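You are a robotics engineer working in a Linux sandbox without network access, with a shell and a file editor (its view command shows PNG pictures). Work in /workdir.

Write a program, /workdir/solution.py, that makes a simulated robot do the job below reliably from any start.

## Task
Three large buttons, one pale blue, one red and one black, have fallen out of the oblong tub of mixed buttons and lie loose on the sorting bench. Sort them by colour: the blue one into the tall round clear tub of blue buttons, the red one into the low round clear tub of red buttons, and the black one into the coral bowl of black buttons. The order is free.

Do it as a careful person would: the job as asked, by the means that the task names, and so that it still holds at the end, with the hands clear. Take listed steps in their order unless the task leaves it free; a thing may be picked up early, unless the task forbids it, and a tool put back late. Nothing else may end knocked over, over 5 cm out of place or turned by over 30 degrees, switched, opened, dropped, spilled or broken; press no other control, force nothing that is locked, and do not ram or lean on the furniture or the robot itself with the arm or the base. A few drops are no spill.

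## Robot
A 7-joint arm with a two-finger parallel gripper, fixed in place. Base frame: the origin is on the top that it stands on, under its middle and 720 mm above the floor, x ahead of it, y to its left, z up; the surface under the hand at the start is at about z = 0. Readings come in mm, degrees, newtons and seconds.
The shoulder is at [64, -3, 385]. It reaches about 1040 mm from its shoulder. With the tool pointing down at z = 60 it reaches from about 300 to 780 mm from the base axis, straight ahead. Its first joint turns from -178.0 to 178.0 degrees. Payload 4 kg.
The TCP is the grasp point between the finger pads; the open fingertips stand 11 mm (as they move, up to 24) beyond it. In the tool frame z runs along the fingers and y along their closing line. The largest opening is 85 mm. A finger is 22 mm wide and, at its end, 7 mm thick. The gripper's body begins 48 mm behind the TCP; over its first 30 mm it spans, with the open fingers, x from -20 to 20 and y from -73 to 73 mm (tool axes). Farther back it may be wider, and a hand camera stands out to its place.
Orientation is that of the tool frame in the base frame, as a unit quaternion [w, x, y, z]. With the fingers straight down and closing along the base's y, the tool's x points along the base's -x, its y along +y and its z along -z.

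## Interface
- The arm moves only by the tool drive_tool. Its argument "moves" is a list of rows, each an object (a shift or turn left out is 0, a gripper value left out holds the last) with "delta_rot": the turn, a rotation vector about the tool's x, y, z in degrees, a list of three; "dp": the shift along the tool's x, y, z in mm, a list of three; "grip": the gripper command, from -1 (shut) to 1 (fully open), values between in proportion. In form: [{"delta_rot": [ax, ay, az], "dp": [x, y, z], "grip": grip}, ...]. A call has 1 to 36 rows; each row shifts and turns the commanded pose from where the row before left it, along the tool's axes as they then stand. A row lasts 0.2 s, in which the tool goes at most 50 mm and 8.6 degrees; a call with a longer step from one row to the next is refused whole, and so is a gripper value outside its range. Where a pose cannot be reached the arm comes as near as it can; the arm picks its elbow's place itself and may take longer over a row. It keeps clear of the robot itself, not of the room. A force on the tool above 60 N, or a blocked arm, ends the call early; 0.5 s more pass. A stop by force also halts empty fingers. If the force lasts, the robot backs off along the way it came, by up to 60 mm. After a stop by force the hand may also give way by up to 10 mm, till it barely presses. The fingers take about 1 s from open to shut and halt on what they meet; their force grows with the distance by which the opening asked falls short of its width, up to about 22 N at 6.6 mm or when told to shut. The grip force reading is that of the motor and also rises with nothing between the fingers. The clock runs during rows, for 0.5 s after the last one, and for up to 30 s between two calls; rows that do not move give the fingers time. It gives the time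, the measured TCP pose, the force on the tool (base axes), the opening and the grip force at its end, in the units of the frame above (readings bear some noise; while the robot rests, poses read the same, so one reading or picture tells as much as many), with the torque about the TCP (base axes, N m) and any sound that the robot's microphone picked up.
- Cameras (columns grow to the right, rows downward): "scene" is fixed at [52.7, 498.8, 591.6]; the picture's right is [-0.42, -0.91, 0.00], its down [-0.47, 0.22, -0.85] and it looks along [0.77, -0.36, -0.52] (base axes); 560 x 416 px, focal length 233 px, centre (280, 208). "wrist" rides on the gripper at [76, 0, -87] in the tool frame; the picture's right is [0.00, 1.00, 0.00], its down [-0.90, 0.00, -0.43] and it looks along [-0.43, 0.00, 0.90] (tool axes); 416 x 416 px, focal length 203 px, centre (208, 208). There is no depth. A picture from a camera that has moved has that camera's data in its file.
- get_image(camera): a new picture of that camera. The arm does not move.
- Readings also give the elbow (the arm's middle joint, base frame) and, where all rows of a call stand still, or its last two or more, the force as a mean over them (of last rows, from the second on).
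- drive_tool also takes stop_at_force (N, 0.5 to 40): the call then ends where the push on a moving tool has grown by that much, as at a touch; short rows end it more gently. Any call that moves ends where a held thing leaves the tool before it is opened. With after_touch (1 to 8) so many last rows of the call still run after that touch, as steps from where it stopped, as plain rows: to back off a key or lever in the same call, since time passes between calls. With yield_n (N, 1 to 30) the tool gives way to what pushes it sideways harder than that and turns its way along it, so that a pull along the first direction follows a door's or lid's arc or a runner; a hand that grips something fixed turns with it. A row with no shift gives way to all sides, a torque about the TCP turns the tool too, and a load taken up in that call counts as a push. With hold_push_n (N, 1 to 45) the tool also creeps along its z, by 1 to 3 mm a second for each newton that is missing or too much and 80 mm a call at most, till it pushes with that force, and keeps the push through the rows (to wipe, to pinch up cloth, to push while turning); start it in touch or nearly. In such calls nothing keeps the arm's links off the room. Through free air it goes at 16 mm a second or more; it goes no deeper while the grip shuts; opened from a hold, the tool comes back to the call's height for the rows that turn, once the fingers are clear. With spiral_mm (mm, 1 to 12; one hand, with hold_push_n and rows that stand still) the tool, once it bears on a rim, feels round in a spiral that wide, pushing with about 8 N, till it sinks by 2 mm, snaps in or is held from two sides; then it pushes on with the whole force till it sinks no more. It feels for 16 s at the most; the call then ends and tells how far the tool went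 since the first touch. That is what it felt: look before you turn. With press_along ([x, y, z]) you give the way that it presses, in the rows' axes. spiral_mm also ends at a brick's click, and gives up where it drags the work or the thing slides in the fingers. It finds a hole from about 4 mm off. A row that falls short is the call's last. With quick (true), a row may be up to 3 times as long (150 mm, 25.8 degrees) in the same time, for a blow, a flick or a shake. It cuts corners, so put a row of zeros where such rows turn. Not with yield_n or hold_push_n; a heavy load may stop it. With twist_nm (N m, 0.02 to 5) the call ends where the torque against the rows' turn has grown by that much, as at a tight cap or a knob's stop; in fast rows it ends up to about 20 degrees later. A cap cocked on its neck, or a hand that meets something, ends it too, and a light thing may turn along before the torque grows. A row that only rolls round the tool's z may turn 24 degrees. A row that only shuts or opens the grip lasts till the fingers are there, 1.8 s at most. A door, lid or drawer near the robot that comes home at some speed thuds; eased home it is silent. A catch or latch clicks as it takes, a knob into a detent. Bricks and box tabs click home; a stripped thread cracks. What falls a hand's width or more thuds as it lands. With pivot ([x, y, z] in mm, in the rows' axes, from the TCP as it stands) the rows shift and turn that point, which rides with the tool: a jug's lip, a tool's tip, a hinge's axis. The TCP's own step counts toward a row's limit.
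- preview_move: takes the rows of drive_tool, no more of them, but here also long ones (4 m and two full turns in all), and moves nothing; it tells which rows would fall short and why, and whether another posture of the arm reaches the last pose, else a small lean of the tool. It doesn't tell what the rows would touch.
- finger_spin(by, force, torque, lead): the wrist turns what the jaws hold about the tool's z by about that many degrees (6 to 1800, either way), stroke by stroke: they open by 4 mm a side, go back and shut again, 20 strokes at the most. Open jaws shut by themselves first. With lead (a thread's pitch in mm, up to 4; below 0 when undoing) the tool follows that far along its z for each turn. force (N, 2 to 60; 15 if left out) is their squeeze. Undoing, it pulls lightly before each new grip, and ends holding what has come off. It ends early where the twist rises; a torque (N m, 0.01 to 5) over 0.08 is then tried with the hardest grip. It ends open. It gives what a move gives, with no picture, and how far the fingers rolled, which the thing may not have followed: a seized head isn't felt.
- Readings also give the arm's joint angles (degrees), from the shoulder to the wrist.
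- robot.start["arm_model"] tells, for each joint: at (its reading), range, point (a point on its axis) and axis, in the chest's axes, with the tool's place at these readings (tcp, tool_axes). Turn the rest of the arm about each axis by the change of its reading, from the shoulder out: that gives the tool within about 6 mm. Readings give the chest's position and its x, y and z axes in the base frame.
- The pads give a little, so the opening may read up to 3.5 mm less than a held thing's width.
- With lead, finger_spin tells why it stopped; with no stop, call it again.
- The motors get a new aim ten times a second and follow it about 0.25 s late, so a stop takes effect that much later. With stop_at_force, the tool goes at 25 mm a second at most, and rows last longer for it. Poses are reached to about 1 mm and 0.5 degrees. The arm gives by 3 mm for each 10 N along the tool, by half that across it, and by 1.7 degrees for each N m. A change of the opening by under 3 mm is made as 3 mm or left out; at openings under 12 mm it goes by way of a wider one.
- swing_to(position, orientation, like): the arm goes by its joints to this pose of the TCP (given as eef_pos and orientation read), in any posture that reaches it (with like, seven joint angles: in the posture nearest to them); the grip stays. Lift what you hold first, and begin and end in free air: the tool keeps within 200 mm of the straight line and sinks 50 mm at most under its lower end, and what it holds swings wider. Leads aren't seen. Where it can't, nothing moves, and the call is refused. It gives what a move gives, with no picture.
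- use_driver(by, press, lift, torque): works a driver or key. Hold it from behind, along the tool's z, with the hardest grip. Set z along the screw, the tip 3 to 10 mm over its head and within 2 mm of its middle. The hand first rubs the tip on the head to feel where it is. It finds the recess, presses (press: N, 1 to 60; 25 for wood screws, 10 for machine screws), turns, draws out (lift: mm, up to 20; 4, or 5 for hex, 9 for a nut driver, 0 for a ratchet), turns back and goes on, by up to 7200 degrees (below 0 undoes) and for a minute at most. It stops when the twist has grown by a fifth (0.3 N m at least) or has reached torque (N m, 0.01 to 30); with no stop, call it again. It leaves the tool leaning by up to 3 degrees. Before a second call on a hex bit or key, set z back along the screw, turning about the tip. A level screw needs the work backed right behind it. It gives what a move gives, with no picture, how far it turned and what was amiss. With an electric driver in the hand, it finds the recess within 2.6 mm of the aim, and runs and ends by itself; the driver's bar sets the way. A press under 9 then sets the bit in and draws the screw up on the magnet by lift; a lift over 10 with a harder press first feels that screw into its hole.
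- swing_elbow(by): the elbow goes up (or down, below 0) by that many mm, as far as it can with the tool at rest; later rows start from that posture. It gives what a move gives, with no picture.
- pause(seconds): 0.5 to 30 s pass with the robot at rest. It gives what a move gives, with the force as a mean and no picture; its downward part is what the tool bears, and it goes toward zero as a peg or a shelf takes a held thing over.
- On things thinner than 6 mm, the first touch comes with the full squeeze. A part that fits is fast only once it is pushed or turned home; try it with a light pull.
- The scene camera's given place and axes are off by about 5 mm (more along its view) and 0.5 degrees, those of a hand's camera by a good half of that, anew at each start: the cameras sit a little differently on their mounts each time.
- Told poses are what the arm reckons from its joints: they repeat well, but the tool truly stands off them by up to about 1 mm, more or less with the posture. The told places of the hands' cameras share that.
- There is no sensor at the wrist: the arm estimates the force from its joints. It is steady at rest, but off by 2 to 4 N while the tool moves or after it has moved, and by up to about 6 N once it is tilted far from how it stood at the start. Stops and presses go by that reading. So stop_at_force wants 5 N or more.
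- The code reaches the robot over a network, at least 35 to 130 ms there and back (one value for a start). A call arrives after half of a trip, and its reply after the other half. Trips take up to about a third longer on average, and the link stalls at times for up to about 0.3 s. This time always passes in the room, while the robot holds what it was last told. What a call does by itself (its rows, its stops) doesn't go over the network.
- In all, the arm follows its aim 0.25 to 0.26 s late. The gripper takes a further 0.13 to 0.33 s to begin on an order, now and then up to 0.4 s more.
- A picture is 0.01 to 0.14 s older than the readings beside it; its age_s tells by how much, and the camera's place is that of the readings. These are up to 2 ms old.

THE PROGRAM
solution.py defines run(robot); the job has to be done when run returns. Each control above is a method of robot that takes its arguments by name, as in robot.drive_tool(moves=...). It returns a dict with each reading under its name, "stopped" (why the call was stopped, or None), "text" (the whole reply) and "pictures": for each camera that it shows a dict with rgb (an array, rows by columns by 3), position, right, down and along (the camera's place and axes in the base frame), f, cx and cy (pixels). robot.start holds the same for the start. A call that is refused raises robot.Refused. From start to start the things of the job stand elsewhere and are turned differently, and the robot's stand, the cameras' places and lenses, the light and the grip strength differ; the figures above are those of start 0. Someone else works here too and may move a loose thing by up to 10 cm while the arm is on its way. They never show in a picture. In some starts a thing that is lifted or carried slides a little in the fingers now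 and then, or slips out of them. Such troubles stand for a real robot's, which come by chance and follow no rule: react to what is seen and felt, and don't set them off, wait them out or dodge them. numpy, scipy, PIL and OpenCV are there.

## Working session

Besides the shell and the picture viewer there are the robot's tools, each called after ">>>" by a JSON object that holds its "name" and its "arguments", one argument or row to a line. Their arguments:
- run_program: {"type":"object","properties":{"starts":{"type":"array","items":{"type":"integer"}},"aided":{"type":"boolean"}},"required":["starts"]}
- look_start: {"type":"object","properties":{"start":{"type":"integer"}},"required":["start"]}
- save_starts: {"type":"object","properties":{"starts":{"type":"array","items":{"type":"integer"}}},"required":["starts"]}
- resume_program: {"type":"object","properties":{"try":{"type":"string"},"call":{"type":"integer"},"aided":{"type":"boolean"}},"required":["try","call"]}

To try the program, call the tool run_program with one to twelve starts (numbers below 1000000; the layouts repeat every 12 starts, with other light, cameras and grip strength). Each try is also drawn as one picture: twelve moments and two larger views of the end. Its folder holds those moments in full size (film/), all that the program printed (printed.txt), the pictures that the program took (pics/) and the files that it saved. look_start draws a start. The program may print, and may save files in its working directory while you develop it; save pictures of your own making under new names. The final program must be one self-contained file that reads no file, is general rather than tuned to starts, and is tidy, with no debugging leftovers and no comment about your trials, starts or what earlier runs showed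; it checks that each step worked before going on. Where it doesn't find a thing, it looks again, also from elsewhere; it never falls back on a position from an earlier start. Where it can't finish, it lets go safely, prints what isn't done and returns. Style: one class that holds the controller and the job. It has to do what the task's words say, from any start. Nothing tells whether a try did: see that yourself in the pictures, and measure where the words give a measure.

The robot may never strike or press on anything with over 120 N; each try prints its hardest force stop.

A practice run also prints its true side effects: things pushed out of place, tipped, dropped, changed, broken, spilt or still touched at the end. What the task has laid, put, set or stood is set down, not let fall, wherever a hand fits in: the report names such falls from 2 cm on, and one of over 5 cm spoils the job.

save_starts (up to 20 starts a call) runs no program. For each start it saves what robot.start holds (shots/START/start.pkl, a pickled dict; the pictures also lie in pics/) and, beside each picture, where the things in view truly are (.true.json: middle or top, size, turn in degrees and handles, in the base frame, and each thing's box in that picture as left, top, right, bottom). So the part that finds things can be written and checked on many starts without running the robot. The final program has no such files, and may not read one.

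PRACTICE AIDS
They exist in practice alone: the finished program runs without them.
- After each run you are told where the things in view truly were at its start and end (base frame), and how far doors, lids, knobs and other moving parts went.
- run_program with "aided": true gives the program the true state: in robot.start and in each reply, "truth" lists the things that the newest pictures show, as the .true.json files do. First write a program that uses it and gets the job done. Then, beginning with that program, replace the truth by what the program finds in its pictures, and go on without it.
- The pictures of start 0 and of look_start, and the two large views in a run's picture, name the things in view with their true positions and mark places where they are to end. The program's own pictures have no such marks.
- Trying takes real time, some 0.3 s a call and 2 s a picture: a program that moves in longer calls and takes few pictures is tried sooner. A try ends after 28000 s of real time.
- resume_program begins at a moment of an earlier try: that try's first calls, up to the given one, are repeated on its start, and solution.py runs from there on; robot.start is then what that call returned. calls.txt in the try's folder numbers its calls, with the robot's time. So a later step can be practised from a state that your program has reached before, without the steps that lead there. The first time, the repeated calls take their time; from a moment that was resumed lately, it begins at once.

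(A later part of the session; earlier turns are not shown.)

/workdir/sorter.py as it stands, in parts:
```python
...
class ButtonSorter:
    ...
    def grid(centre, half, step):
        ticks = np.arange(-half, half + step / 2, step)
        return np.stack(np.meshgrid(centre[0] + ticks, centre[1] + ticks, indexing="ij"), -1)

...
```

View /workdir/dev/s.png

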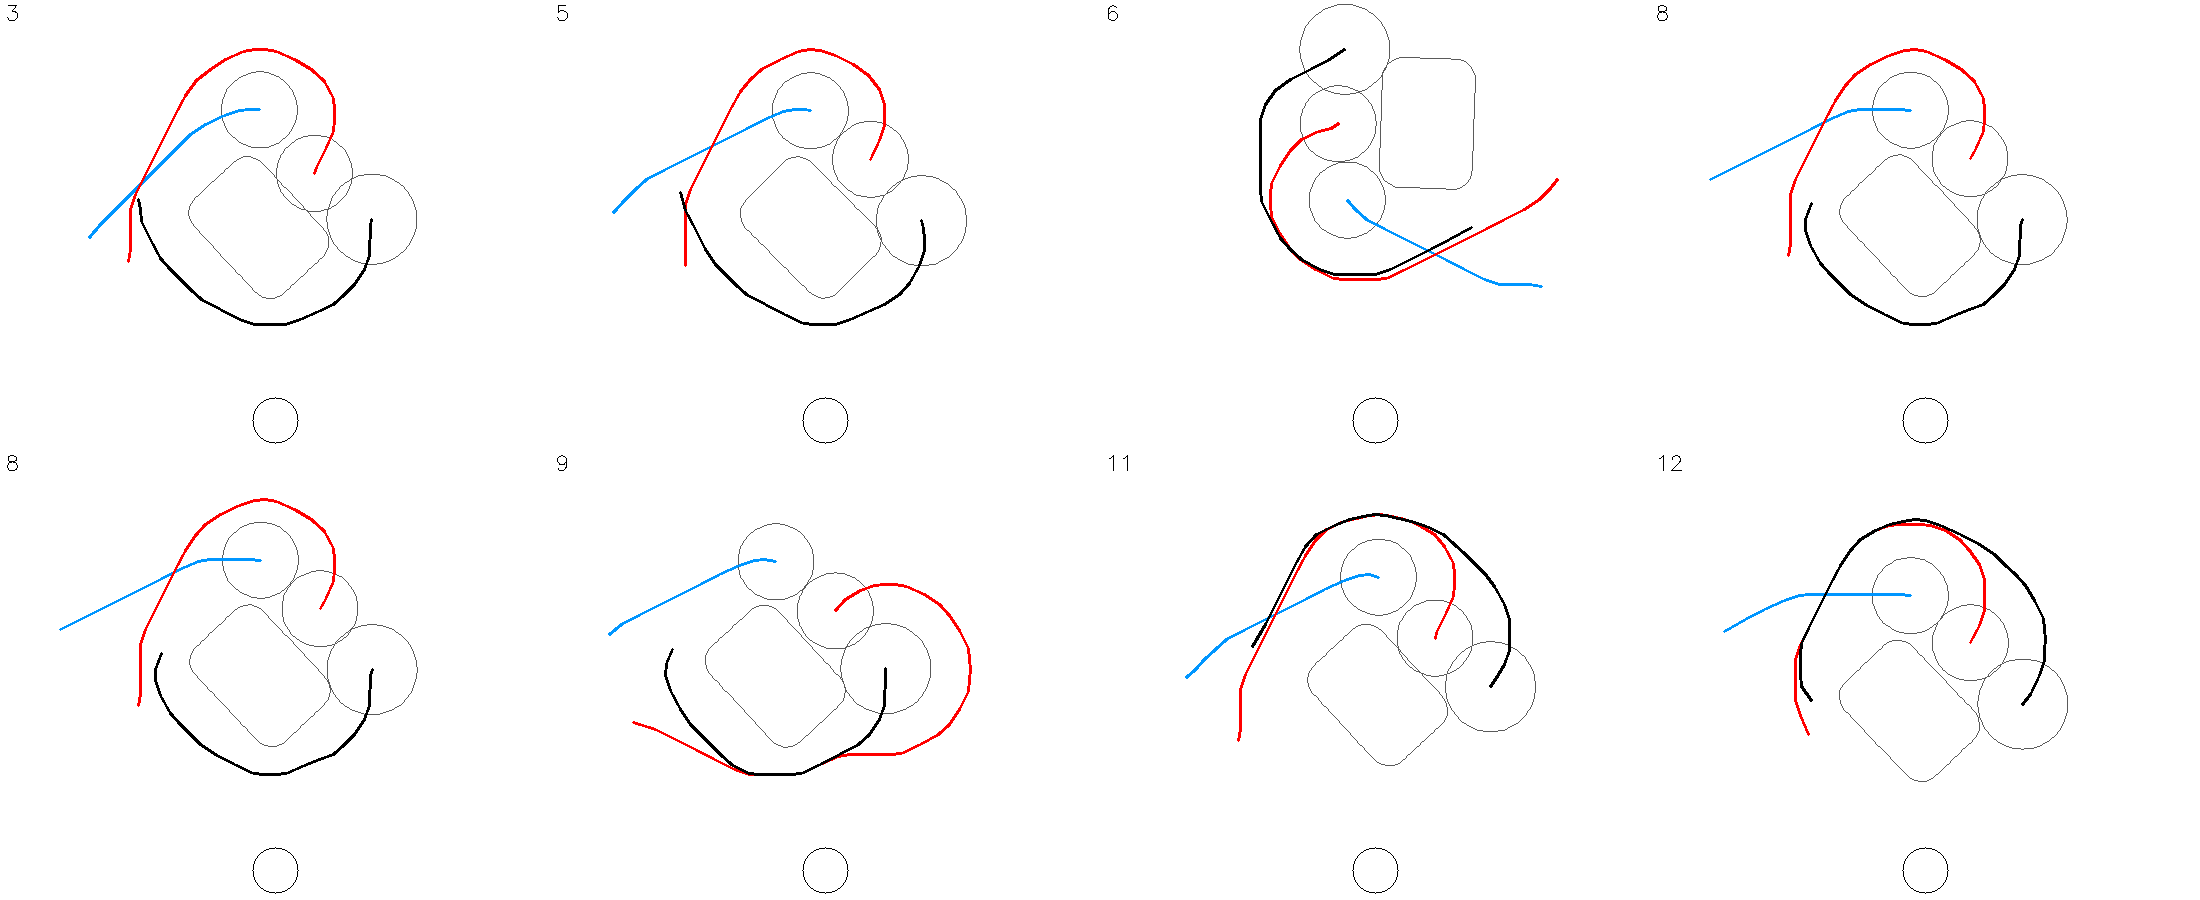

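```bash
cd /workdir; cat sorter.py
```

```text
"""Sort three loose buttons by colour into their tubs, guided by the wrist camera and by touch.

Lengths are in mm and angles in degrees, in the base frame. The tool's attitude is a heading
(where the camera side of the hand faces) and a tilt (a level vector: the way the fingers point
off the vertical, its length the angle). Roll is the heading counted from straight outward.
"""
from types import SimpleNamespace

import cv2
import numpy as np
from scipy import ndimage, sparse
from scipy.sparse.csgraph import dijkstra
from scipy.spatial.transform import Rotation

COLOURS = ("blue", "red", "black")
BUTTON_RADIUS = 10.0
BUTTON_THICKNESS = 4.0

# A rim is a rectangle of half sides `core`, grown by `radius`; the wall draws in by `taper`
# down to the foot. A button is let go `fill` above the foot, on those that lie there.
TUBS = {
    "blue": dict(name="tall tub", core=(0, 0), radius=76, height=98, taper=27, fill=12),
    "red": dict(name="low tub", core=(0, 0), radius=76, height=53, taper=20, fill=14),
    "black": dict(name="coral bowl", core=(0, 0), radius=90, height=79, taper=28, fill=22),
    "mixed": dict(name="oblong tub", core=(90, 53), radius=40, height=61, taper=18, fill=38),
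}

TIP = 23.5                  # from the TCP to the ends of the nearly shut fingers
PAD = 11.0                  # half the width of a finger
PICK_OPENING = 31.0
FULL_OPENING = 85.0
# The hand's outline at the picking opening: height over the fingertips, half x, half y.
HAND = np.array([(0, 11, 23), (20, 11, 27), (38, 14, 32), (55, 19, 46), (72, 20, 60),
                 (88, 22, 68), (102, 38, 68), (140, 45, 50)], float)
CAMERA_CORNERS = [(x, y, TIP - 92) for x in (50, 75, 100) for y in (-25, 0, 25)]
WRIST_RANGE = (262.0, 705.0)    # easy distances from the shoulder to the wrist
WORK_RANGE = (135.0, 800.0)     # distances from the first joint's axis that a leaning tool reaches

CARRY_HEIGHT = 150.0        # TCP heights over the bench: fingertips just clear of every rim,
SEARCH_HEIGHT = 240.0       # a look at a part of the bench,
SURVEY_HEIGHT = 370.0       # and a look at most of it

# Colours are handled as (blueness, redness, log brightness); these steps are plainly visible.
CONTRAST = np.array([0.25, 0.2, 0.4], np.float32)


class ButtonSorter:
    """Drives the arm, reads its pictures and does the job."""

    def __init__(self, robot):
        self.robot = robot
        self.reading = robot.start
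        model = robot.start["arm_model"]
        joints = np.array(model["point"], float)
        self.shoulder = np.append(joints[0, :2], joints[1, 2]) + robot.start["chest position"]
        self.wrist_length = np.linalg.norm(joints[5] - model["tcp"])
        self.white_gains = np.ones(3)
        self.tubs = {}              # colour: shape and place
        self.sightings = []         # discs seen and not yet looked at closely
        self.ruled_out = []         # places where a disc proved to be no button
        self.picked_at = []         # places where buttons lay
        self.touches = []           # (height felt, height seen minus height felt) at each pick

    # ------------------------------------------------------------------ geometry

    @staticmethod
    def unit(angle):
        angle = np.radians(angle)
        return np.stack([np.cos(angle), np.sin(angle)], -1)

    @classmethod
    def spokes(cls, count):
        return cls.unit(np.arange(count) * 360.0 / count)

    @staticmethod
    def rotation(heading, tilt):
        lean = Rotation.from_rotvec([tilt[1], -tilt[0], 0.0], degrees=True)
        return lean * Rotation.from_euler("xz", [180.0, heading], degrees=True)

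    @property
    def level(self):
        """The bench's height, as far as it has been felt."""
        return min((felt for felt, _ in self.touches), default=0.0)

    def azimuth(self, point):
        return np.degrees(np.arctan2(point[1] - self.shoulder[1], point[0] - self.shoulder[0]))

    def outreach(self, xy):
        return np.linalg.norm(np.asarray(xy)[..., :2] - self.shoulder[:2], axis=-1)

    def polar(self, reach, azimuth):
        return self.shoulder[:2] + reach * self.unit(azimuth)

    def in_easy_reach(self, tcp, finger_axis):
        span = np.linalg.norm(tcp - self.wrist_length * finger_axis - self.shoulder, axis=-1)
        return (span >= WRIST_RANGE[0]) & (span <= WRIST_RANGE[1])

    def pose_over(self, xy, height, roll, aim=0.0):
        """A pose over xy that leans as little as reach allows. Its axis meets xy `aim` lower."""
        azimuth = self.azimuth(xy)
        for lean in sorted(range(-36, 37), key=abs):
            tilt = lean * self.unit(azimuth)
            axis = self.rotation(0.0, tilt).apply([0, 0, 1])
            tcp = np.append(xy + aim * axis[:2] / axis[2], self.level + height)
            if self.in_easy_reach(tcp, axis):
                break
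        return tcp, azimuth + roll, tilt

    def beyond_rim(self, tub, xy):
        """How far points lie outside a tub's rim, seen from above; below 0 inside."""
        c, s = self.unit(tub.angle)
        q = np.abs((xy - tub.xy) @ np.array([[c, -s], [s, c]])) - tub.core
        return np.linalg.norm(np.maximum(q, 0), axis=-1) + np.minimum(q.max(-1), 0) - tub.radius

    def beyond_wall(self, tub, points):
        """How far points lie outside a tub's wall at their own height, and over its rim."""
        over = points[..., 2] - self.level - tub.height - BUTTON_THICKNESS
        inset = tub.taper * np.clip(-over / tub.height, 0, 1)
        return self.beyond_rim(tub, points[..., :2]) + inset, over

    # ------------------------------------------------------------------ the arm

    @property
    def position(self):
        return np.array(self.reading["eef_pos"], float)

    @property
    def pose(self):
        """Position, heading and tilt; the heading is unwound as the last joint is."""
        tool = Rotation.from_quat(np.roll(self.reading["orientation"], -1))
        axis = tool.apply([0, 0, 1])
        tilt = axis[:2] / max(np.hypot(*axis[:2]), 1e-9) * np.degrees(np.arccos(min(-axis[2], 1)))
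        heading = (self.rotation(0.0, tilt).inv() * tool).as_rotvec(degrees=True)[2] * -1
        wound = self.azimuth(self.position) + self.reading["joint angles"][6]
        return self.position, heading + 360 * round((wound - heading) / 360), tilt

    @property
    def roll(self):
        return self.pose[1] - self.azimuth(self.position)

    @property
    def holding(self):
        return abs(self.reading["opening"] - 2 * BUTTON_RADIUS + 0.5) < 3.0

    def drive(self, rows, **options):
        """Runs rows; tells whether they ran without a stop."""
        for first in range(0, len(rows), 36):
            self.reading = self.robot.drive_tool(moves=rows[first:first + 36], **options)
            if self.reading["stopped"]:
                return False
        return True

    def move(self, *poses, step=45.0, **options):
        """Goes through poses on straight lines, `step` mm a row at most."""
        rows = []
        last = self.pose
        at, tool = last[0], self.rotation(*last[1:])
        for pose in poses:
            turn = abs(pose[1] - last[1]) + np.linalg.norm(pose[2] - last[2])
            count = int(max(np.linalg.norm(pose[0] - last[0]) / step, turn / 8.0)) + 1
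            for part in np.arange(1, count + 1) / count:
                point, heading, tilt = (a + part * (b - a) for a, b in zip(last, pose))
                turned = self.rotation(heading, tilt)
                rows.append({"dp": tool.inv().apply(point - at).tolist(),
                             "delta_rot": (tool.inv() * turned).as_rotvec(degrees=True).tolist()})
                at, tool = point, turned
            last = pose
        return self.drive(rows, **options)

    def shift_up(self, by, **options):
        point, heading, tilt = self.pose
        return self.move((point + [0, 0, by], heading, tilt), **options)

    def withdraw(self):
        """Backs out along the fingers to the carrying height."""
        point, heading, tilt = self.pose
        if point[2] < self.level + CARRY_HEIGHT - 5:
            self.move((self.back_along(point, heading, tilt), heading, tilt))

    def back_along(self, point, heading, tilt):
        axis = self.rotation(heading, tilt).apply([0, 0, 1])
        return point + axis * (self.level + CARRY_HEIGHT - point[2]) / axis[2]

    def travel(self, xy, height, roll, aim=0.0):
        """Goes on an arc round the base to a pose over xy, never under the carrying height."""
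        self.withdraw()
        goal = self.pose_over(xy, height, roll, aim)
        ends = np.array([(self.outreach(p), self.azimuth(p), p[2] - self.level, r)
                         for p, r in ((self.position, self.roll), (goal[0], roll))])
        count = int(abs(ends[1, 1] - ends[0, 1]) / 15) + 2
        via = [self.pose_over(self.polar(reach, azimuth), up, rolled)
               for reach, azimuth, up, rolled in np.linspace(*ends, count)[1:-1]]
        return self.move(*via, goal)

    def roll_to(self, roll):
        turn = self.roll - roll
        count = int(abs(turn) / 23) + 1
        if abs(turn) > 2:
            self.drive([{"delta_rot": [0.0, 0.0, turn / count]}] * count)

    def open_to(self, opening):
        if opening == 0 or abs(self.reading["opening"] - opening) > 3:
            self.drive([{"grip": 2 * opening / FULL_OPENING - 1}])

    def overlook(self, azimuth):
        """Goes high over the bench, and into the plain elbow-up posture where a swing can."""
        self.withdraw()
        if self.position[2] < self.level + SEARCH_HEIGHT:
            self.travel(self.position[:2], SURVEY_HEIGHT - 70, self.roll)
        xy = self.polar(490.0, azimuth)
        tool = self.rotation(azimuth, 14.0 * self.unit(azimuth))
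        try:
            self.reading = self.robot.swing_to(
                position=[*xy.tolist(), self.level + SURVEY_HEIGHT],
                orientation=np.roll(tool.as_quat(), 1).tolist(),
                like=[float(azimuth), 15.0, 0.0, 95.0, 0.0, 55.0, 0.0])
        except self.robot.Refused:
            self.travel(xy, SURVEY_HEIGHT, 0.0)

    # ------------------------------------------------------------------ pictures

    def look(self):
        picture = self.robot.get_image(camera="wrist")["pictures"]["wrist"]
        return dict(picture, rgb=picture["rgb"].astype(np.float32), opening=self.reading["opening"])

    def balance_white(self, pictures):
        """Takes the colour cast from the bright, nearly grey parts of the pictures."""
        pixels = np.concatenate([p["rgb"][:int(p["cy"])].reshape(-1, 3) for p in pictures])
        low, high = pixels.min(1), pixels.max(1)
        white = pixels[(low > 110) & (high < 248) & (low > 0.72 * high)]
        if len(white) > 500:
            self.white_gains = 1 / np.median(white / white.mean(1, keepdims=True), 0)

    def sample(self, picture, xy, z):
        """The colours at points xy of the level plane z, and which of them are in view."""
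        ray = np.concatenate([xy, np.full(xy.shape[:-1] + (1,), z)], -1) - picture["position"]
        depth = np.maximum(ray @ picture["along"], 1.0)
        u, v = ray @ picture["right"] / depth, ray @ picture["down"] / depth
        column = (picture["cx"] + picture["f"] * u - 0.5).astype(np.float32)
        row = (picture["cy"] + picture["f"] * v - 0.5).astype(np.float32)
        rows, columns = picture["rgb"].shape[:2]
        hand = (v > 0.27) | ((v > 0.05) & (np.abs(u) < (picture["opening"] + 44) / 220))
        between_fingers = (v < 0.55) & (np.abs(u) < (picture["opening"] - 40) / 150)
        seen = ((column >= 0) & (column <= columns - 1) & (row >= 0) & (row <= rows - 1)
                & (between_fingers | ~hand))
        rgb = cv2.remap(picture["rgb"], column, row, cv2.INTER_LINEAR,
                        borderMode=cv2.BORDER_REPLICATE) * self.white_gains
        mean = rgb.mean(-1) + 12
        colours = [(rgb[..., 2] - rgb[..., 1]) / mean, (rgb[..., 0] - rgb[..., 1]) / mean, np.log(mean)]
        return np.stack(colours, -1).astype(np.float32), seen

    @staticmethod
    def grid(centre, half, step):
        ticks = np.arange(-half, half + step / 2, step)
        return np.stack(np.meshgrid(centre[0] + ticks, centre[1] + ticks, indexing="ij"), -1)

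    def top_view(self, picture, z, step):
        """The picture redrawn on the level plane z: points, colours, and which are in view."""
        xy = self.grid(picture["position"], 1.35 * (picture["position"][2] - z), step)
        colours, seen = self.sample(picture, xy, z)
        box = ndimage.find_objects(seen.astype(int))[0]
        return xy[box], colours[box], seen[box]

    @staticmethod
    def on_ray(sighting, z):
        """Where the line of sight through a sighting meets the level plane z."""
        eye = sighting.picture["position"]
        return eye[:2] + (sighting.xy - eye[:2]) * (eye[2] - z) / (eye[2] - sighting.z)

    def triangulate(self, first, second):
        """Where two lines of sight meet, and by how much they miss each other."""
        low, high = (self.on_ray(first, z) - self.on_ray(second, z) for z in (0.0, 1.0))
        z = low @ (low - high) / np.sum((low - high) ** 2)
        a, b = self.on_ray(first, z), self.on_ray(second, z)
        return np.append((a + b) / 2, z), np.linalg.norm(a - b)

    # ------------------------------------------------------------------ seeing buttons

    def find_discs(self, picture, step=1.5):
        """All button-sized discs of the three colours that lie in reach and are not put away."""
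        z = self.level + BUTTON_THICKNESS
        xy, colours, seen = self.top_view(picture, z, step)
        fine = cv2.GaussianBlur(colours / CONTRAST, (0, 0), 1.2 / step)
        core = cv2.GaussianBlur(fine, (0, 0), 3.5 / step)
        score = np.zeros(seen.shape, np.float32)
        for spoke in self.spokes(12):
            face, near, far = (np.roll(fine, tuple(-np.round(r * spoke / step).astype(int)), (0, 1))
                               for r in (5.5, 15, 21))
            contrast = np.linalg.norm(core - near, axis=-1)
            uneven = np.linalg.norm(face - core, axis=-1) + np.linalg.norm(near - far, axis=-1)
            score += np.clip(contrast - 0.3, 0, 1) * np.clip(1 - uneven / (contrast + 0.1), 0, 1) / 12
        reach = self.outreach(xy)
        score *= ndimage.minimum_filter(seen, int(26 / step), mode="constant")
        score *= (reach > WORK_RANGE[0]) & (reach < WORK_RANGE[1])
        discs = []
        for peak in np.argwhere((score == ndimage.maximum_filter(score, int(20 / step))) & (score > 0.36)):
            disc = self.fit_disc(picture, xy[tuple(peak)], z)
            if disc and not self.put_away(disc):
                disc.quality *= min(1.0, score[tuple(peak)] / 0.65)
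                discs.append(disc)
        return discs

    def fit_disc(self, picture, xy, z):
        """Fits a circle to the edge round xy, names its colour and rates it as a button, 0 to 1."""
        spokes, radii = self.spokes(32), np.arange(0, 20.1, 0.5)
< truncated lines 307-496 >
..., None] * x_axis - TIP * finger_axis
                tcps[:, 2] += gap
                points = tcps[:, None] + tool.apply(hand)
                room = np.full(len(offsets), 12.0)
                for tub in self.tubs.values():
                    side = np.sign(self.beyond_wall(tub, underside)[0])
                    beyond, over = self.beyond_wall(tub, points)
                    room = np.minimum(room, np.maximum(side * beyond, over).min(1))
                cost = (200 * np.sqrt(rough) + 0.25 * (12 - room) ** 2 + 0.25 * offsets ** 2
                        + abs(lean) + 4 * gap + abs(roll - self.roll) / 100)
                cost[(room < -4) | (gap > 1.7) | ~self.in_easy_reach(tcps, finger_axis)] = np.inf
                if cost.min() < best_cost:
                    best_cost, best = cost.min(), (tcps[cost.argmin()], azimuth + roll, lean * ahead)
        return best

    def plan_route(self, colour, step=10.0):
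        """A short way to a button's tub that keeps it off the other tubs and in easy reach."""
        xy = self.grid(self.shoulder, WORK_RANGE[1], step)
        reach = self.outreach(xy)
        risk = (1 + np.clip(240 - reach, 0, None) / 20 + np.clip(reach - 700, 0, None) / 15
                + 1000 * ((reach < WORK_RANGE[0]) | (reach > WORK_RANGE[1]) | (xy[..., 0] < 180)))
        for key, tub in self.tubs.items():
            if key != colour:
                risk += (25 if key == "mixed" else 12) / (1 + np.exp((self.beyond_rim(tub, xy) - 18) / 12))
        index = np.arange(risk.size).reshape(risk.shape)
        risk, points = risk.ravel(), xy.reshape(-1, 2)
        a = np.tile(index[2:-2, 2:-2].ravel(), 8)
        b = np.concatenate([np.roll(index, hop, (0, 1))[2:-2, 2:-2].ravel() for hop in
                            ((1, 0), (0, 1), (1, 1), (1, -1), (2, 1), (2, -1), (1, 2), (1, -2))])
        costs = (risk[a] + risk[b]) * np.linalg.norm(points[a] - points[b], axis=1)
        start, goal = (np.linalg.norm(points - end, axis=1).argmin()
                       for end in (self.position[:2], self.tubs[colour].xy))
        _, toward = dijkstra(sparse.csr_matrix((costs, (a, b)), (risk.size,) * 2), directed=False,
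                             indices=goal, return_predecessors=True)
        path = [start]
        while toward[path[-1]] >= 0:
            path.append(toward[path[-1]])
        return ndimage.gaussian_filter1d(points[path], 1.0, axis=0, mode="nearest")[2:-1:2]

    # ------------------------------------------------------------------ finding things

    def pinpoint(self, xy, z, find):
        """Hovers over a thing and looks at it from opposite sides, so that the error of the
        camera's mount cancels. Follows it if it lies elsewhere; None if it is not there."""
        held = self.holding
        for pair in ((90, -90), (90, -90), (135, -45), (45, -135), (90, -90)):
            rolls = sorted(pair, key=lambda roll: abs(roll - self.roll))
            hover = self.pose_over(xy, CARRY_HEIGHT, rolls[0], self.level + CARRY_HEIGHT - z)
            if np.linalg.norm(hover[0] - self.position) > 4:
                self.travel(xy, CARRY_HEIGHT, rolls[0], self.level + CARRY_HEIGHT - z)
            views = []
            for roll in rolls:
                self.roll_to(roll)
                if held and not self.holding:
                    return None
                view = find(self.look(), xy)
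                if view:
                    views.append(view)
                    if np.linalg.norm(view.xy - xy) > 25:
                        break
            if not views:
                return None
            moved = np.linalg.norm(views[-1].xy - xy) > 25
            if len(views) == 2 and not moved:
                point, miss = self.triangulate(*views)
                if miss < 14:
                    return SimpleNamespace(xy=point[:2], z=point[2], views=views)
            xy = views[-1].xy
        return None

    def search_places(self, near):
        """Places to look from, over the whole bench, the nearest to `near` first."""
        places = [self.polar(reach, azimuth) for reach in (330, 600) for azimuth in range(-60, 61, 24)]
        places.sort(key=lambda place: np.linalg.norm(place - near))
        return [(near, 60.0), (near, -120.0)] + [(place, 0.0) for place in places]

    def likeliest(self, discs, colour, near, least):
        """The best disc of a colour, with those near a place preferred."""
        discs = [d for d in discs if d.colour == colour and d.quality > least
                 and all(np.linalg.norm(d.xy - place) > 18 for place in self.ruled_out)]
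        return max(discs, default=None, key=lambda d: d.quality * np.exp(-np.linalg.norm(d.xy - near) / 300))

    def inspect(self, colour, xy, dropped):
        """The button at or near xy, if a close look bears it out."""
        def find(picture, expected):
            discs = [d for d in self.find_discs(picture) if np.linalg.norm(d.xy - expected) < 160]
            there = [d for d in discs if np.linalg.norm(d.xy - expected) < 25]
            return (self.likeliest(there, colour, expected, 0.25 if dropped else 0.4)
                    or self.likeliest(discs, colour, expected, 0.55))

        button = self.pinpoint(xy, self.level + BUTTON_THICKNESS, find)
        if button is None:
            return None
        button.seen_z = button.z
        if self.touches:
            button.z -= np.median([bias for _, bias in self.touches])
        quality = np.mean([view.quality for view in button.views])
        highest = self.level + (34 if dropped else 21)
        print(f"{colour} disc at {np.append(button.xy, button.z).round(1)}, quality {quality:.2f}")
        if quality > (0.35 if dropped else 0.55) and self.level - 22 < button.z < highest:
            return button
        self.ruled_out.append(button.xy)
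        return None

    def find_button(self, colour, near, dropped, places):
        """Tries the discs seen so far, then looks from one place after another."""
        places = list(places)
        while True:
            for _ in range(3):
                disc = self.likeliest([d for d in self.sightings if not self.put_away(d)],
                                      colour, near, 0.2 if dropped else 0.3)
                if disc is None or (places and np.linalg.norm(disc.xy - near) > 450):
                    break
                self.sightings = [d for d in self.sightings if np.linalg.norm(d.xy - disc.xy) > 20]
                button = self.inspect(colour, disc.xy, dropped)
                if button:
                    return button
            if not places:
                return None
            place, roll = places.pop(0)
            self.open_to(FULL_OPENING)
            self.travel(place, SEARCH_HEIGHT, roll)
            self.study([self.look()])

    def locate_tub(self, colour):
        """Finds the exact middle of a button's tub, looking round for it if it has gone."""
        def find(picture, _):
            return self.find_tub(picture, colour, self.find_heaps(picture))

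        for place, roll in [(None, None)] + self.search_places(self.tubs[colour].xy):
            if place is not None:
                self.travel(place, SEARCH_HEIGHT, roll)
                tub = find(self.look(), place)
                if tub is None:
                    continue
                self.tubs[colour] = tub
            tub = self.tubs[colour]
            fix = self.pinpoint(tub.xy, tub.z, find)
            if fix:
                tub.xy = fix.xy
                return tub
            if not self.holding:
                break
        return None

    # ------------------------------------------------------------------ the job

    def pick(self, button, attempt):
        """Feels for the ground beside a button, grips it by its edge and lifts it."""
        grasp = self.plan_grasp(button, margin=2.0 + attempt % 3)
        if grasp is None:
            print("there is no room for the hand at that button")
            return False
        tcp, heading, tilt = grasp
        over = tcp + [0, 0, 18]
        self.open_to(PICK_OPENING)
        self.move((self.back_along(over, heading, tilt), heading, tilt))
        if not self.move((over, heading, tilt), step=5.0, stop_at_force=9):
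            print("something is in the way to the button")
            self.withdraw()
            return False
        # On a heap there is no firm ground, so the fingers stop at the height that was seen.
        on_heap = any(self.beyond_wall(tub, np.append(button.xy, button.z))[0] < 0 for tub in self.tubs.values())
        touched = not self.move((tcp - [0, 0, 1.5 if on_heap else 20], heading, tilt), step=1.8, stop_at_force=6)
        felt = button.z - BUTTON_THICKNESS + self.position[2] - tcp[2]
        if touched or on_heap:
            self.shift_up(0.9 * touched)
            self.open_to(0)
        if not self.holding:
            print(f"the grip found no button (opening {self.reading['opening']:.1f})")
            self.open_to(PICK_OPENING)
            self.withdraw()
            return False
        if not on_heap:
            self.touches.append((felt, button.seen_z - BUTTON_THICKNESS - felt))
        print(f"gripped on ground at {felt:.1f}, opening {self.reading['opening']:.1f}")
        self.picked_at.append((tcp, heading, tilt))
        self.withdraw()
        return True

    def carry(self, colour):
        route = self.plan_route(colour)
        rolls = np.linspace(self.roll, np.copysign(90, self.roll), len(route) + 1)[1:]
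        tub = self.tubs[colour]
        self.move(*(self.pose_over(xy, CARRY_HEIGHT, roll) for xy, roll in zip(route, rolls)),
                  self.pose_over(tub.xy, CARRY_HEIGHT, np.copysign(90, self.roll), CARRY_HEIGHT + self.level - tub.z))

    def set_down(self, tub):
        """Lowers the held button onto those in a tub and lets go; False if it did not get there."""
        height = BUTTON_THICKNESS + tub.fill + TIP
        tcp, heading, tilt = self.pose_over(tub.xy, height, self.roll, aim=TIP)
        over = tcp + [0, 0, 14]
        self.move((self.back_along(over, heading, tilt), heading, tilt))
        if self.holding and self.move((over, heading, tilt), step=5.0, stop_at_force=9):
            self.move((tcp, heading, tilt), step=2.0, stop_at_force=6)
        arrived = self.holding and self.position[2] < over[2] + 2
        if arrived:
            print(f"let go in the {tub.name} at {self.position.round(1)}")
            self.open_to(PICK_OPENING - 2)
        return arrived

    def deliver(self, colour):
        """Takes the held button to its tub. Returns whether it was set down there."""
        self.carry(colour)
        for _ in range(3):
            tub = self.locate_tub(colour) if self.holding else None
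            if tub is None:
                break
            if self.set_down(tub):
                return True
            if self.holding:
                self.withdraw()
        return False

    def put_back(self):
        """Lays the held button where it was picked up."""
        tcp, heading, tilt = self.picked_at[-1]
        self.travel(tcp[:2], CARRY_HEIGHT, heading - self.azimuth(tcp))
        self.move((self.back_along(tcp, heading, tilt), heading, tilt))
        self.move((tcp - [0, 0, 20], heading, tilt), step=3.5, stop_at_force=6)
        self.open_to(PICK_OPENING)
        self.withdraw()

    def sort(self, colour):
        """Gets one button into its tub. Returns what is amiss, or None."""
        if colour not in self.tubs:
            return f"the {TUBS[colour]['name']} was not found"
        near = self.whereabouts()
        dropped = over_tub = False
        misses = 0
        for _ in range(10):
            places = self.search_places(near)
            button = self.find_button(colour, near, dropped, places[:2] if over_tub else places)
            if button is None:
                return None if over_tub else "it was not found"
            near, over_tub = button.xy, False
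            if not self.pick(button, misses):
                misses += 1
                if misses % 3:
                    self.sightings.append(button.views[0])
                else:
                    self.ruled_out.append(button.xy)
                continue
            delivered = self.holding and self.deliver(colour)
            if self.holding:
                self.put_back()
                return f"it could not be set down in the {TUBS[colour]['name']}"
            near = self.position[:2]
            self.sightings = [d for d in self.sightings if d.colour != colour]
            if delivered and self.still_under_hand(colour, near):
                return None
            print(f"the {colour} button left the fingers at {self.position.round()}; looking for it")
            dropped, over_tub = True, self.beyond_rim(self.tubs[colour], near) < 10
        return "it could not be picked up and kept hold of"

    def whereabouts(self):
        """Where loose buttons are to be expected: by the others, or by the tub they fell from."""
        places = [tcp[:2] for tcp, _, _ in self.picked_at[:1]]
        if "mixed" in self.tubs:
            places.append(self.tubs["mixed"].xy)
        return np.mean(places, 0) if places else self.polar(450.0, 0.0)

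    def still_under_hand(self, colour, released_at):
        """Looks from above whether the tub stands round the place where the button was let go."""
        self.withdraw()
        self.open_to(FULL_OPENING)
        self.overlook(self.azimuth(released_at))
        self.study([self.look()])
        tub = self.tubs[colour]
        return self.beyond_rim(tub, released_at) < -tub.taper

    def survey(self):
        """Looks over the bench from above, and closer where a tub has not shown."""
        side = np.copysign(1.0, self.position[1])
        self.open_to(FULL_OPENING)
        pictures = []
        for azimuth in (38.0 * side, 0.0, -38.0 * side):
            self.overlook(azimuth)
            pictures.append(self.look())
        self.balance_white(pictures)
        self.study(pictures)
        for place, roll in self.search_places(self.whereabouts()):
            if all(colour in self.tubs for colour in COLOURS):
                break
            self.travel(place, SEARCH_HEIGHT, roll)
            self.study([self.look()])
        for tub in self.tubs.values():
            print(f"{tub.name} at {tub.xy.round()}")

    def run(self):
        amiss = dict.fromkeys(COLOURS, "the job was broken off")
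        try:
            self.survey()
            for colour in COLOURS:
                amiss[colour] = self.sort(colour)
        except self.robot.Refused as refusal:
            print(f"the robot refused a move: {refusal}")
            if self.holding and self.picked_at:
                self.put_back()
        self.withdraw()
        for colour, reason in amiss.items():
            print(f"{colour} button: " + (f"NOT DONE, {reason}" if reason else f"in the {TUBS[colour]['name']}"))


def run(robot):
    ButtonSorter(robot).run()
```

```bash
cd /workdir; cat dev/data.py dev/harness.py dev/t1.py; ls runs
```

```text
import pickle,json,glob,os,numpy as np
KEYS=['extra large blue button','extra large red button','extra large black button','tall clear tub','low clear tub','coral bowl','oblong clear tub']
def layouts():
    LT={i:{} for i in range(12)}
    for s in sorted(map(int,os.listdir('/workdir/shots'))):
        for c in ('scene','wrist'):
            for t in json.load(open(f'/workdir/shots/{s}/pics/000_{c}.true.json'))['things']:
                if t['name'] in KEYS: LT[s%12].setdefault(t['name'],t)
    return LT
def shots():
    LT=layouts(); out=[]
    for s in sorted(map(int,os.listdir('/workdir/shots'))):
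        d=pickle.load(open(f'/workdir/shots/{s}/start.pkl','rb'))
        out.append(dict(start=s,tag='start',pic=d['pictures']['wrist'],T=LT[s%12],opening=85,pos=d['eef_pos']))
    return out
def logs(pat='/workdir/runs/004_start*/log.pkl'):
    LT=layouts(); out=[]
    for f in sorted(glob.glob(pat)):
        s=int(f.split('start')[1].split('/')[0])
        for e in pickle.load(open(f,'rb')):
            if e[0]=='wrist': out.append(dict(start=s,tag=e[6],pic=e[1],T={**LT[s%12],**e[7]},opening=e[5],pos=e[3]))
    return out
def project(p,P):
    P=np.asarray(P,float)-p['position']; d=P@p['along']
    return p['cx']+p['f']*(P@p['right'])/d, p['cy']+p['f']*(P@p['down'])/d
import sys,pickle; sys.path[:0]=['/workdir','/workdir/dev']
import numpy as np
from data import *
import sorter
from sorter import *
np.set_printoptions(precision=2,suppress=True,linewidth=200)
class Fake:
    def __init__(s): s.start=pickle.load(open('/workdir/shots/0/start.pkl','rb'))
def new(): return ButtonSorter(Fake())
def asp(e): return dict(e['pic'],rgb=e['pic']['rgb'].astype(np.float32),opening=e['opening'])
N={'blue':'tall clear tub','red':'low clear tub','black':'coral bowl','mixed':'oblong clear tub'}
from harness import *
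import time,cv2
s=new(); print(s.shoulder,s.wrist_length,s.pose,s.roll)
print(s.rotation(*s.pose[1:]).as_quat())
E=[e for e in logs() if e['tag']=='survey']; ims=[]
for st in sorted({e['start'] for e in E}):
    es=[e for e in E if e['start']==st]; P=[asp(e) for e in es]; T=layouts()[st%12]
    s=new(); t=time.time(); s.balance_white(P); s.study(P)
    print(st,round(time.time()-t,1),{k:(round(float(np.linalg.norm(v.xy-T[N[k]]['centre'][:2]))),round(float(v.quality),2)) for k,v in s.tubs.items()},(s.tubs['mixed'].angle-T[N['mixed']]['yaw']+90)%180-90)
    im=np.full((450,550,3),255,np.uint8); px=lambda p:(int((550-p[1])/2),int((900-p[0])/2))
    for k,v in s.tubs.items(): cv2.polylines(im,[np.array([px(p+v.xy) for p in s.outline(v.core,v.radius,v.angle)[0]])],True,(90,90,90))
    for c,col in zip(COLOURS,[(255,150,0),(0,0,255),(0,0,0)]):
        b=np.array(T[f'extra large {c} button']['centre'],float); near=s.whereabouts()
        d=s.likeliest(s.sightings,c,near,.3); oth=s.likeliest([x for x in s.sightings if np.linalg.norm(x.xy-b[:2])>20],c,near,.3)
        print('   ',c,round(np.linalg.norm(d.xy-b[:2])),round(d.quality,2),oth and (oth.xy.round(),round(oth.quality,2)),end='')
        s.picked_at.append((b,0,0)); s.reading=dict(s.reading,eef_pos=b)
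        r=s.plan_route(c); cv2.polylines(im,[np.array([px(p) for p in [b,*r,s.tubs[c].xy]])],False,col,2)
    print()
    cv2.putText(im,str(st),(5,20),0,.7,(0,0,0)); cv2.circle(im,px((60,0)),23,(0,0,0)); ims.append(im)
cv2.imwrite('/workdir/dev/s.png',np.vstack([np.hstack(ims[:4]),np.hstack(ims[3:7])])[::1,::1])
002_start0
003_start0
004_start1
004_start10
004_start11
004_start12
004_start2
004_start3
004_start4
004_start5
004_start6
004_start7
004_start8
004_start9
```

```bash
cd /workdir; sed -n 300,500p sorter.py
```

```text
                discs.append(disc)
        return discs

    def fit_disc(self, picture, xy, z):
        """Fits a circle to the edge round xy, names its colour and rates it as a button, 0 to 1."""
        spokes, radii = self.spokes(32), np.arange(0, 20.1, 0.5)
        basis = np.column_stack([spokes, np.ones(len(spokes))])
        face, fringe = (radii >= 2) & (radii <= 8), (radii >= 12.5) & (radii <= 14.5)
        for _ in range(3):
            colours, _ = self.sample(picture, xy + spokes[:, None] * radii[:, None], z)
            light = np.exp(colours[..., 2:])
            linear = np.concatenate([colours[..., :2] * light, 0.3 * light], -1)
            around = linear[:, fringe].mean(1) - np.median(linear[:, face], (0, 1))
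            change = np.median(around, 0)
            # Spokes that end on something other than the usual ground have no say.
            clear = np.linalg.norm(around - change, axis=1) < 0.7 * np.linalg.norm(change)
            if clear.sum() < 14:
                return None
            slope = ndimage.gaussian_filter1d(linear @ change, 2.0, axis=1, order=1)
            slope = ndimage.gaussian_filter1d(slope, 0.6, axis=0, mode="wrap")
            edge = radii[np.where((radii >= 6) & (radii <= 14), slope, -np.inf).argmax(1)]
            fit = np.array([0, 0, np.median(edge[clear])])
            for _ in range(6):
                weight = clear / (1 + (edge - basis @ fit) ** 2)
                fit = np.linalg.lstsq(basis * weight[:, None], edge * weight, rcond=None)[0]
            xy = xy + np.clip(fit[:2], -4, 4)
        ground = np.median(colours[clear][:, radii >= 13], (0, 1))
        colour = self.name_colour(colours[:, face].reshape(-1, 3), ground)
        if colour is None:
            return None
        roundness = np.sum(clear * np.exp(-(edge - basis @ fit) ** 2)) / max(clear.sum(), 22)
        misfit = max(abs(fit[2] - BUTTON_RADIUS - 0.2) - 1.0, 0.0)
        return SimpleNamespace(picture=picture, xy=xy, z=z, colour=colour, ground=ground,
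                               quality=roundness ** 2 * np.exp(-misfit ** 2))

    @staticmethod
    def name_colour(face, ground):
        """A black button may glint and a blue one wash out, so their darkest parts decide."""
        blue, red, light = np.median(face, 0)
        darkest = np.percentile(face[:, 2], 20)
        if red > 0.35 and blue > 0.02:
            return "red"
        if darkest < 4.65 and -0.1 < red < 0.2 and -0.1 < blue < 0.33:
            return "black"
        washed_out = darkest > 4.85 and red < 0.03 and light > ground[2] + 0.3
        if -0.05 < blue < 0.35 and darkest > 4.4 and (red < -0.08 or washed_out):
            return "blue"
        return None

    def put_away(self, disc):
        """Whether a disc lies among the buttons of its own tub or of the mixed one."""
        for key in (disc.colour, "mixed"):
            if key in self.tubs:
                tub = self.tubs[key]
                z = self.level + tub.fill + BUTTON_THICKNESS
                if self.beyond_wall(tub, np.append(self.on_ray(disc, z), z))[0] < 4:
                    return True
        return False

    # ------------------------------------------------------------------ seeing tubs

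    def find_heaps(self, picture, step=3.0):
        """For each tub, where its buttons seem to lie: (likelihood, place, angle)."""
        xy, colours, seen = self.top_view(picture, self.level + 25, step)
        blue, red, light = np.moveaxis(colours, -1, 0)

        def share(mask, inner, outer):
            n = int(outer / step)
            r = np.hypot(*np.mgrid[-n:n + 1, -n:n + 1]) * step
            ring = ((r >= inner) & (r <= outer)).astype(np.float32)
            covered, known = (cv2.filter2D(m.astype(np.float32), -1, ring / ring.sum(),
                                           borderType=cv2.BORDER_CONSTANT) for m in (mask & seen, seen))
            return covered / np.maximum(known, 0.75)

        crimson = (red > 0.4) & (blue > 0.03)
        coral = (red > 0.4) & (blue > -0.18) & (blue < 0.02)
        pale_blue = (blue - red > 0.16) & (blue < 0.35) & (light > 4.55)
        dark = (light < 4.2) & (blue < 0.35) & (red < 0.3)
        scores = {"blue": np.minimum(1.4 * share(pale_blue, 0, 33), 1) - 4 * share(pale_blue, 48, 62),
                  "red": share(crimson, 0, 42) - share(crimson | coral, 62, 72),
                  "black": np.minimum(share(dark, 0, 32), 1.3 * share(coral, 58, 80))}
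        heaps = {}
        for key, score in scores.items():
            score = cv2.GaussianBlur(score.astype(np.float32), (0, 0), 2)
            peaks = (score == ndimage.maximum_filter(score, 25)) & (score > 0.25)
            heaps[key] = [(likelihood, place, 0.0) for likelihood, place in zip(score[peaks], xy[peaks])]

        # The mixed heap is a wide, darkish patch that is speckled with red all over.
        darkish = (light < np.percentile(light[seen], 90) - 0.55) & (blue < 0.4) & ~coral
        reds = share(crimson, 0, 36)
        patch = ndimage.binary_fill_holes((share(darkish, 0, 12) > 0.55) & seen & (reds > 0.03) & (reds < 0.55))
        labels, count = ndimage.label(ndimage.binary_opening(patch, np.ones((3, 3)), iterations=7))
        heaps["mixed"] = []
        for label in range(1, count + 1):
            points = xy[labels == label].astype(np.float32)
            centre, sides, angle = cv2.minAreaRect(points)
            likelihood = np.exp(-((max(sides) - 220) / 90) ** 2 - ((min(sides) - 160) / 70) ** 2)
            if likelihood > 0.25:
                heaps["mixed"].append((likelihood, np.array(centre), angle + 90 * (sides[0] < sides[1])))
        return heaps

    def fit_rim(self, picture, key, xy, angle, slack=36):
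        """Lays a tub's rim, near xy, where most edges of the picture run along it."""
        tub = SimpleNamespace(**TUBS[key], picture=picture, quality=0.0)
        tub.z = self.level + tub.height + BUTTON_THICKNESS
        half = int(np.hypot(*tub.core) + tub.radius) + slack + 10
        colours, seen = self.sample(picture, self.grid(xy, half, 1.0), tub.z)
        gx, gy = np.gradient(cv2.GaussianBlur(colours, (0, 0), 1.0), axis=(0, 1))
        strength = (np.sqrt((gx ** 2 + gy ** 2).sum(-1)) + 0.004) ** 2
        xx, yy, cross = ((g * seen[..., None]).sum(-1) / strength for g in (gx * gx, gy * gy, gx * gy))
        unseen = np.float32(0.2) * ~seen
        oblong = any(tub.core)
        for turn in angle + (np.arange(-10, 10.1, 2) if oblong else np.zeros(1)):
            for grown in range(-4, 5, 2 if oblong else 1):
                votes = 0.0
                points, normals = self.outline(tub.core, tub.radius + grown, turn)
                for (i, j), (c, s) in zip(np.round(points + half).astype(int), normals.tolist()):
                    cut = np.s_[i - slack:i + slack + 1, j - slack:j + slack + 1]
                    votes = votes + (c * c * xx[cut] + s * s * yy[cut] + 2 * c * s * cross[cut]) ** 2 + unseen[cut]
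                votes = cv2.GaussianBlur(votes / len(points), (0, 0), 0.8)
                if votes.max() > tub.quality:
                    tub.quality, tub.angle = float(votes.max()), turn
                    tub.xy = xy + np.unravel_index(votes.argmax(), votes.shape) - slack
        return tub

    def outline(self, core, radius, angle, count=90):
        """Points round a rounded rectangle, and the outward directions there."""
        points = self.spokes(count) * (np.array(core) + radius) * 1.2
        nearest = np.clip(points, -np.array(core), core)
        normals = (points - nearest) / np.linalg.norm(points - nearest, axis=1, keepdims=True)
        c, s = self.unit(angle)
        turn = np.array([[c, s], [-s, c]])
        return (nearest + radius * normals) @ turn, normals @ turn

    def find_tub(self, picture, key, heaps):
        """The likeliest tub of a kind in a picture: a heap of its buttons with a rim round it."""
        best = None
        for likelihood, xy, angle in sorted(heaps[key], key=lambda heap: -heap[0])[:3]:
            heap = SimpleNamespace(picture=picture, xy=xy, z=self.level + 25)
            tub = self.fit_rim(picture, key, self.on_ray(heap, self.level + TUBS[key]["fill"] + 4), angle)
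            tub.quality = (tub.quality - 0.27) * likelihood
            if tub.quality > (best.quality if best else 0.0):
                best = tub
        return best

    def study(self, pictures):
        """Notes the tubs and the loose discs that pictures show."""
        found = {}
        for picture in pictures:
            heaps = self.find_heaps(picture)
            for key in TUBS:
                tub = self.find_tub(picture, key, heaps)
                if tub and (key not in found or tub.quality > found[key].quality):
                    found[key] = tub
        for key, tub in found.items():
            if key not in self.tubs or tub.quality > 0.5 * self.tubs[key].quality:
                self.tubs[key] = tub
        for picture in pictures:
            self.sightings += self.find_discs(picture)

    # ------------------------------------------------------------------ planning

    def hand_points(self):
        """Points on the hand's outside, in tool axes."""
        heights = np.arange(0, HAND[-1, 0], 9.0)
        halves = np.stack([np.interp(heights, HAND[:, 0], HAND[:, k]) for k in (1, 2)], -1)
        ring = [(x, y) for x in (-1, 0, 1) for y in np.linspace(-1, 1, 5) if x or abs(y) == 1]
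        return np.array([(x * hx, y * hy, TIP - h) for h, (hx, hy) in zip(heights, halves)
                         for x, y in ring] + CAMERA_CORNERS)

    def plan_grasp(self, button, margin):
        """The pose that sets the fingertips on level ground either side of a button, clear of tubs.

        The hand may roll, lean about its closing line, and take the button off the pads' middle.
        """
        azimuth = self.azimuth(button.xy)
        hand = self.hand_points()
        pads = np.array([(x, side * y) for x in np.linspace(-PAD - margin, PAD + margin, 14)
                         for y in (13, 16, 19, 22, 25) for side in (-1, 1)])
        underside = np.append(button.xy, button.z - BUTTON_THICKNESS)
        offsets = np.arange(-9.0, 9.1)
        best_cost, best = np.inf, None
        for roll in np.arange(-155.0, 156.0, 5.0):
            ahead = self.unit(azimuth + roll)
            across = np.array([-ahead[1], ahead[0]])
            spots = (pads[:, 0] - offsets[:, None])[..., None] * ahead + pads[:, 1:] * across
            rough = 0.0
            for view in button.views:
                colours, _ = self.sample(view.picture, view.xy + spots, view.z)
                rough += (np.linalg.norm((colours - view.ground) / CONTRAST, axis=-1) > 2.0).mean(1)
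            for lean in (0, 8, -8, 16, -16, 24, -24, 32, -32):
                tool = self.rotation(azimuth + roll, lean * ahead)
                x_axis, _, finger_axis = tool.as_matrix().T
                sine = np.sin(np.radians(lean))
                gap = PAD * abs(sine) + offsets * sine      # under the pads' ends, at the button
                tcps = underside - offsets[:, None] * x_axis - TIP * finger_axis
                tcps[:, 2] += gap
                points = tcps[:, None] + tool.apply(hand)
                room = np.full(len(offsets), 12.0)
                for tub in self.tubs.values():
                    side = np.sign(self.beyond_wall(tub, underside)[0])
```

```bash
cd /workdir; python3 - <<'E'
s=open('sorter.py').read()
s=s.replace("""        oblong = any(tub.core)
""","""        oblong = any(tub.core)
        astray = 0.08 * (self.grid((0, 0), slack, 1.0) ** 2).sum(-1) / slack ** 2
""").replace("""votes = cv2.GaussianBlur(votes / len(points), (0, 0), 0.8)
""","""votes = cv2.GaussianBlur(votes / len(points), (0, 0), 0.8) - astray
""")
open('sorter.py','w').write(s)
E
cd dev; python3 t1.py; cd ..; cp solution.py dev/collect.py; cp sorter.py solution.py
```

```text
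[ 60.1   0.  384.9] 309.60006459947647 (array([298.1, 335.6, 421.1]), np.float64(180.0), array([0., 0.])) 125.34341165288856
[0. 1. 0. 0.]
3 1.9 {'blue': (5, 0.32), 'red': (0, 0.1), 'black': (2, 0.46), 'mixed': (9, 0.22)} -0.0938568115234375
    blue 4 0.93 None    red 2 0.87 (array([ 311., -590.]), np.float64(0.42))    black 6 0.66 (array([ 184., -237.]), np.float64(0.44))
5 1.9 {'blue': (2, 0.36), 'red': (1, 0.23), 'black': (4, 0.44), 'mixed': (8, 0.25)} 1.87890625
    blue 0 0.93 None    red 1 0.82 (array([805., 197.]), np.float64(0.5))    black 1 0.86 (array([782., -77.]), np.float64(0.33))
6 2.2 {'blue': (4, 0.32), 'red': (2, 0.24), 'mixed': (7, 0.28), 'black': (11, 0.31)} 0.0
    blue 3 0.89 None    red 6 0.95 None    black 5 0.83 (array([603., 294.]), np.float64(0.35))
8 1.9 {'blue': (3, 0.38), 'red': (2, 0.25), 'black': (2, 0.47), 'mixed': (6, 0.26)} 0.2642936706542969
    blue 3 0.94 None    red 2 0.88 (array([809., 198.]), np.float64(0.41))    black 2 0.87 (array([ 295., -168.]), np.float64(0.55))
9 1.9 {'blue': (1, 0.38), 'red': (3, 0.18), 'black': (1, 0.4), 'mixed': (5, 0.27)} -0.08561325073242188
    blue 2 0.89 None    red 1 0.87 (array([801., 263.]), np.float64(0.44))    black 3 0.92 (array([296., -97.]), np.float64(0.37))
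11 1.8 {'blue': (4, 0.3), 'red': (3, 0.09), 'black': (3, 0.52), 'mixed': (7, 0.28)} -0.202606201171875
    blue 3 0.94 None    red 1 0.82 None    black 3 0.82 (array([ 260., -205.]), np.float64(0.47))
12 1.8 {'blue': (2, 0.28), 'red': (3, 0.09), 'black': (2, 0.48), 'mixed': (4, 0.28)} 0.7811203002929688
    blue 0 0.99 None    red 3 0.82 (array([736., 193.]), np.float64(0.3))    black 2 0.79 (array([ 228., -168.]), np.float64(0.53))
```

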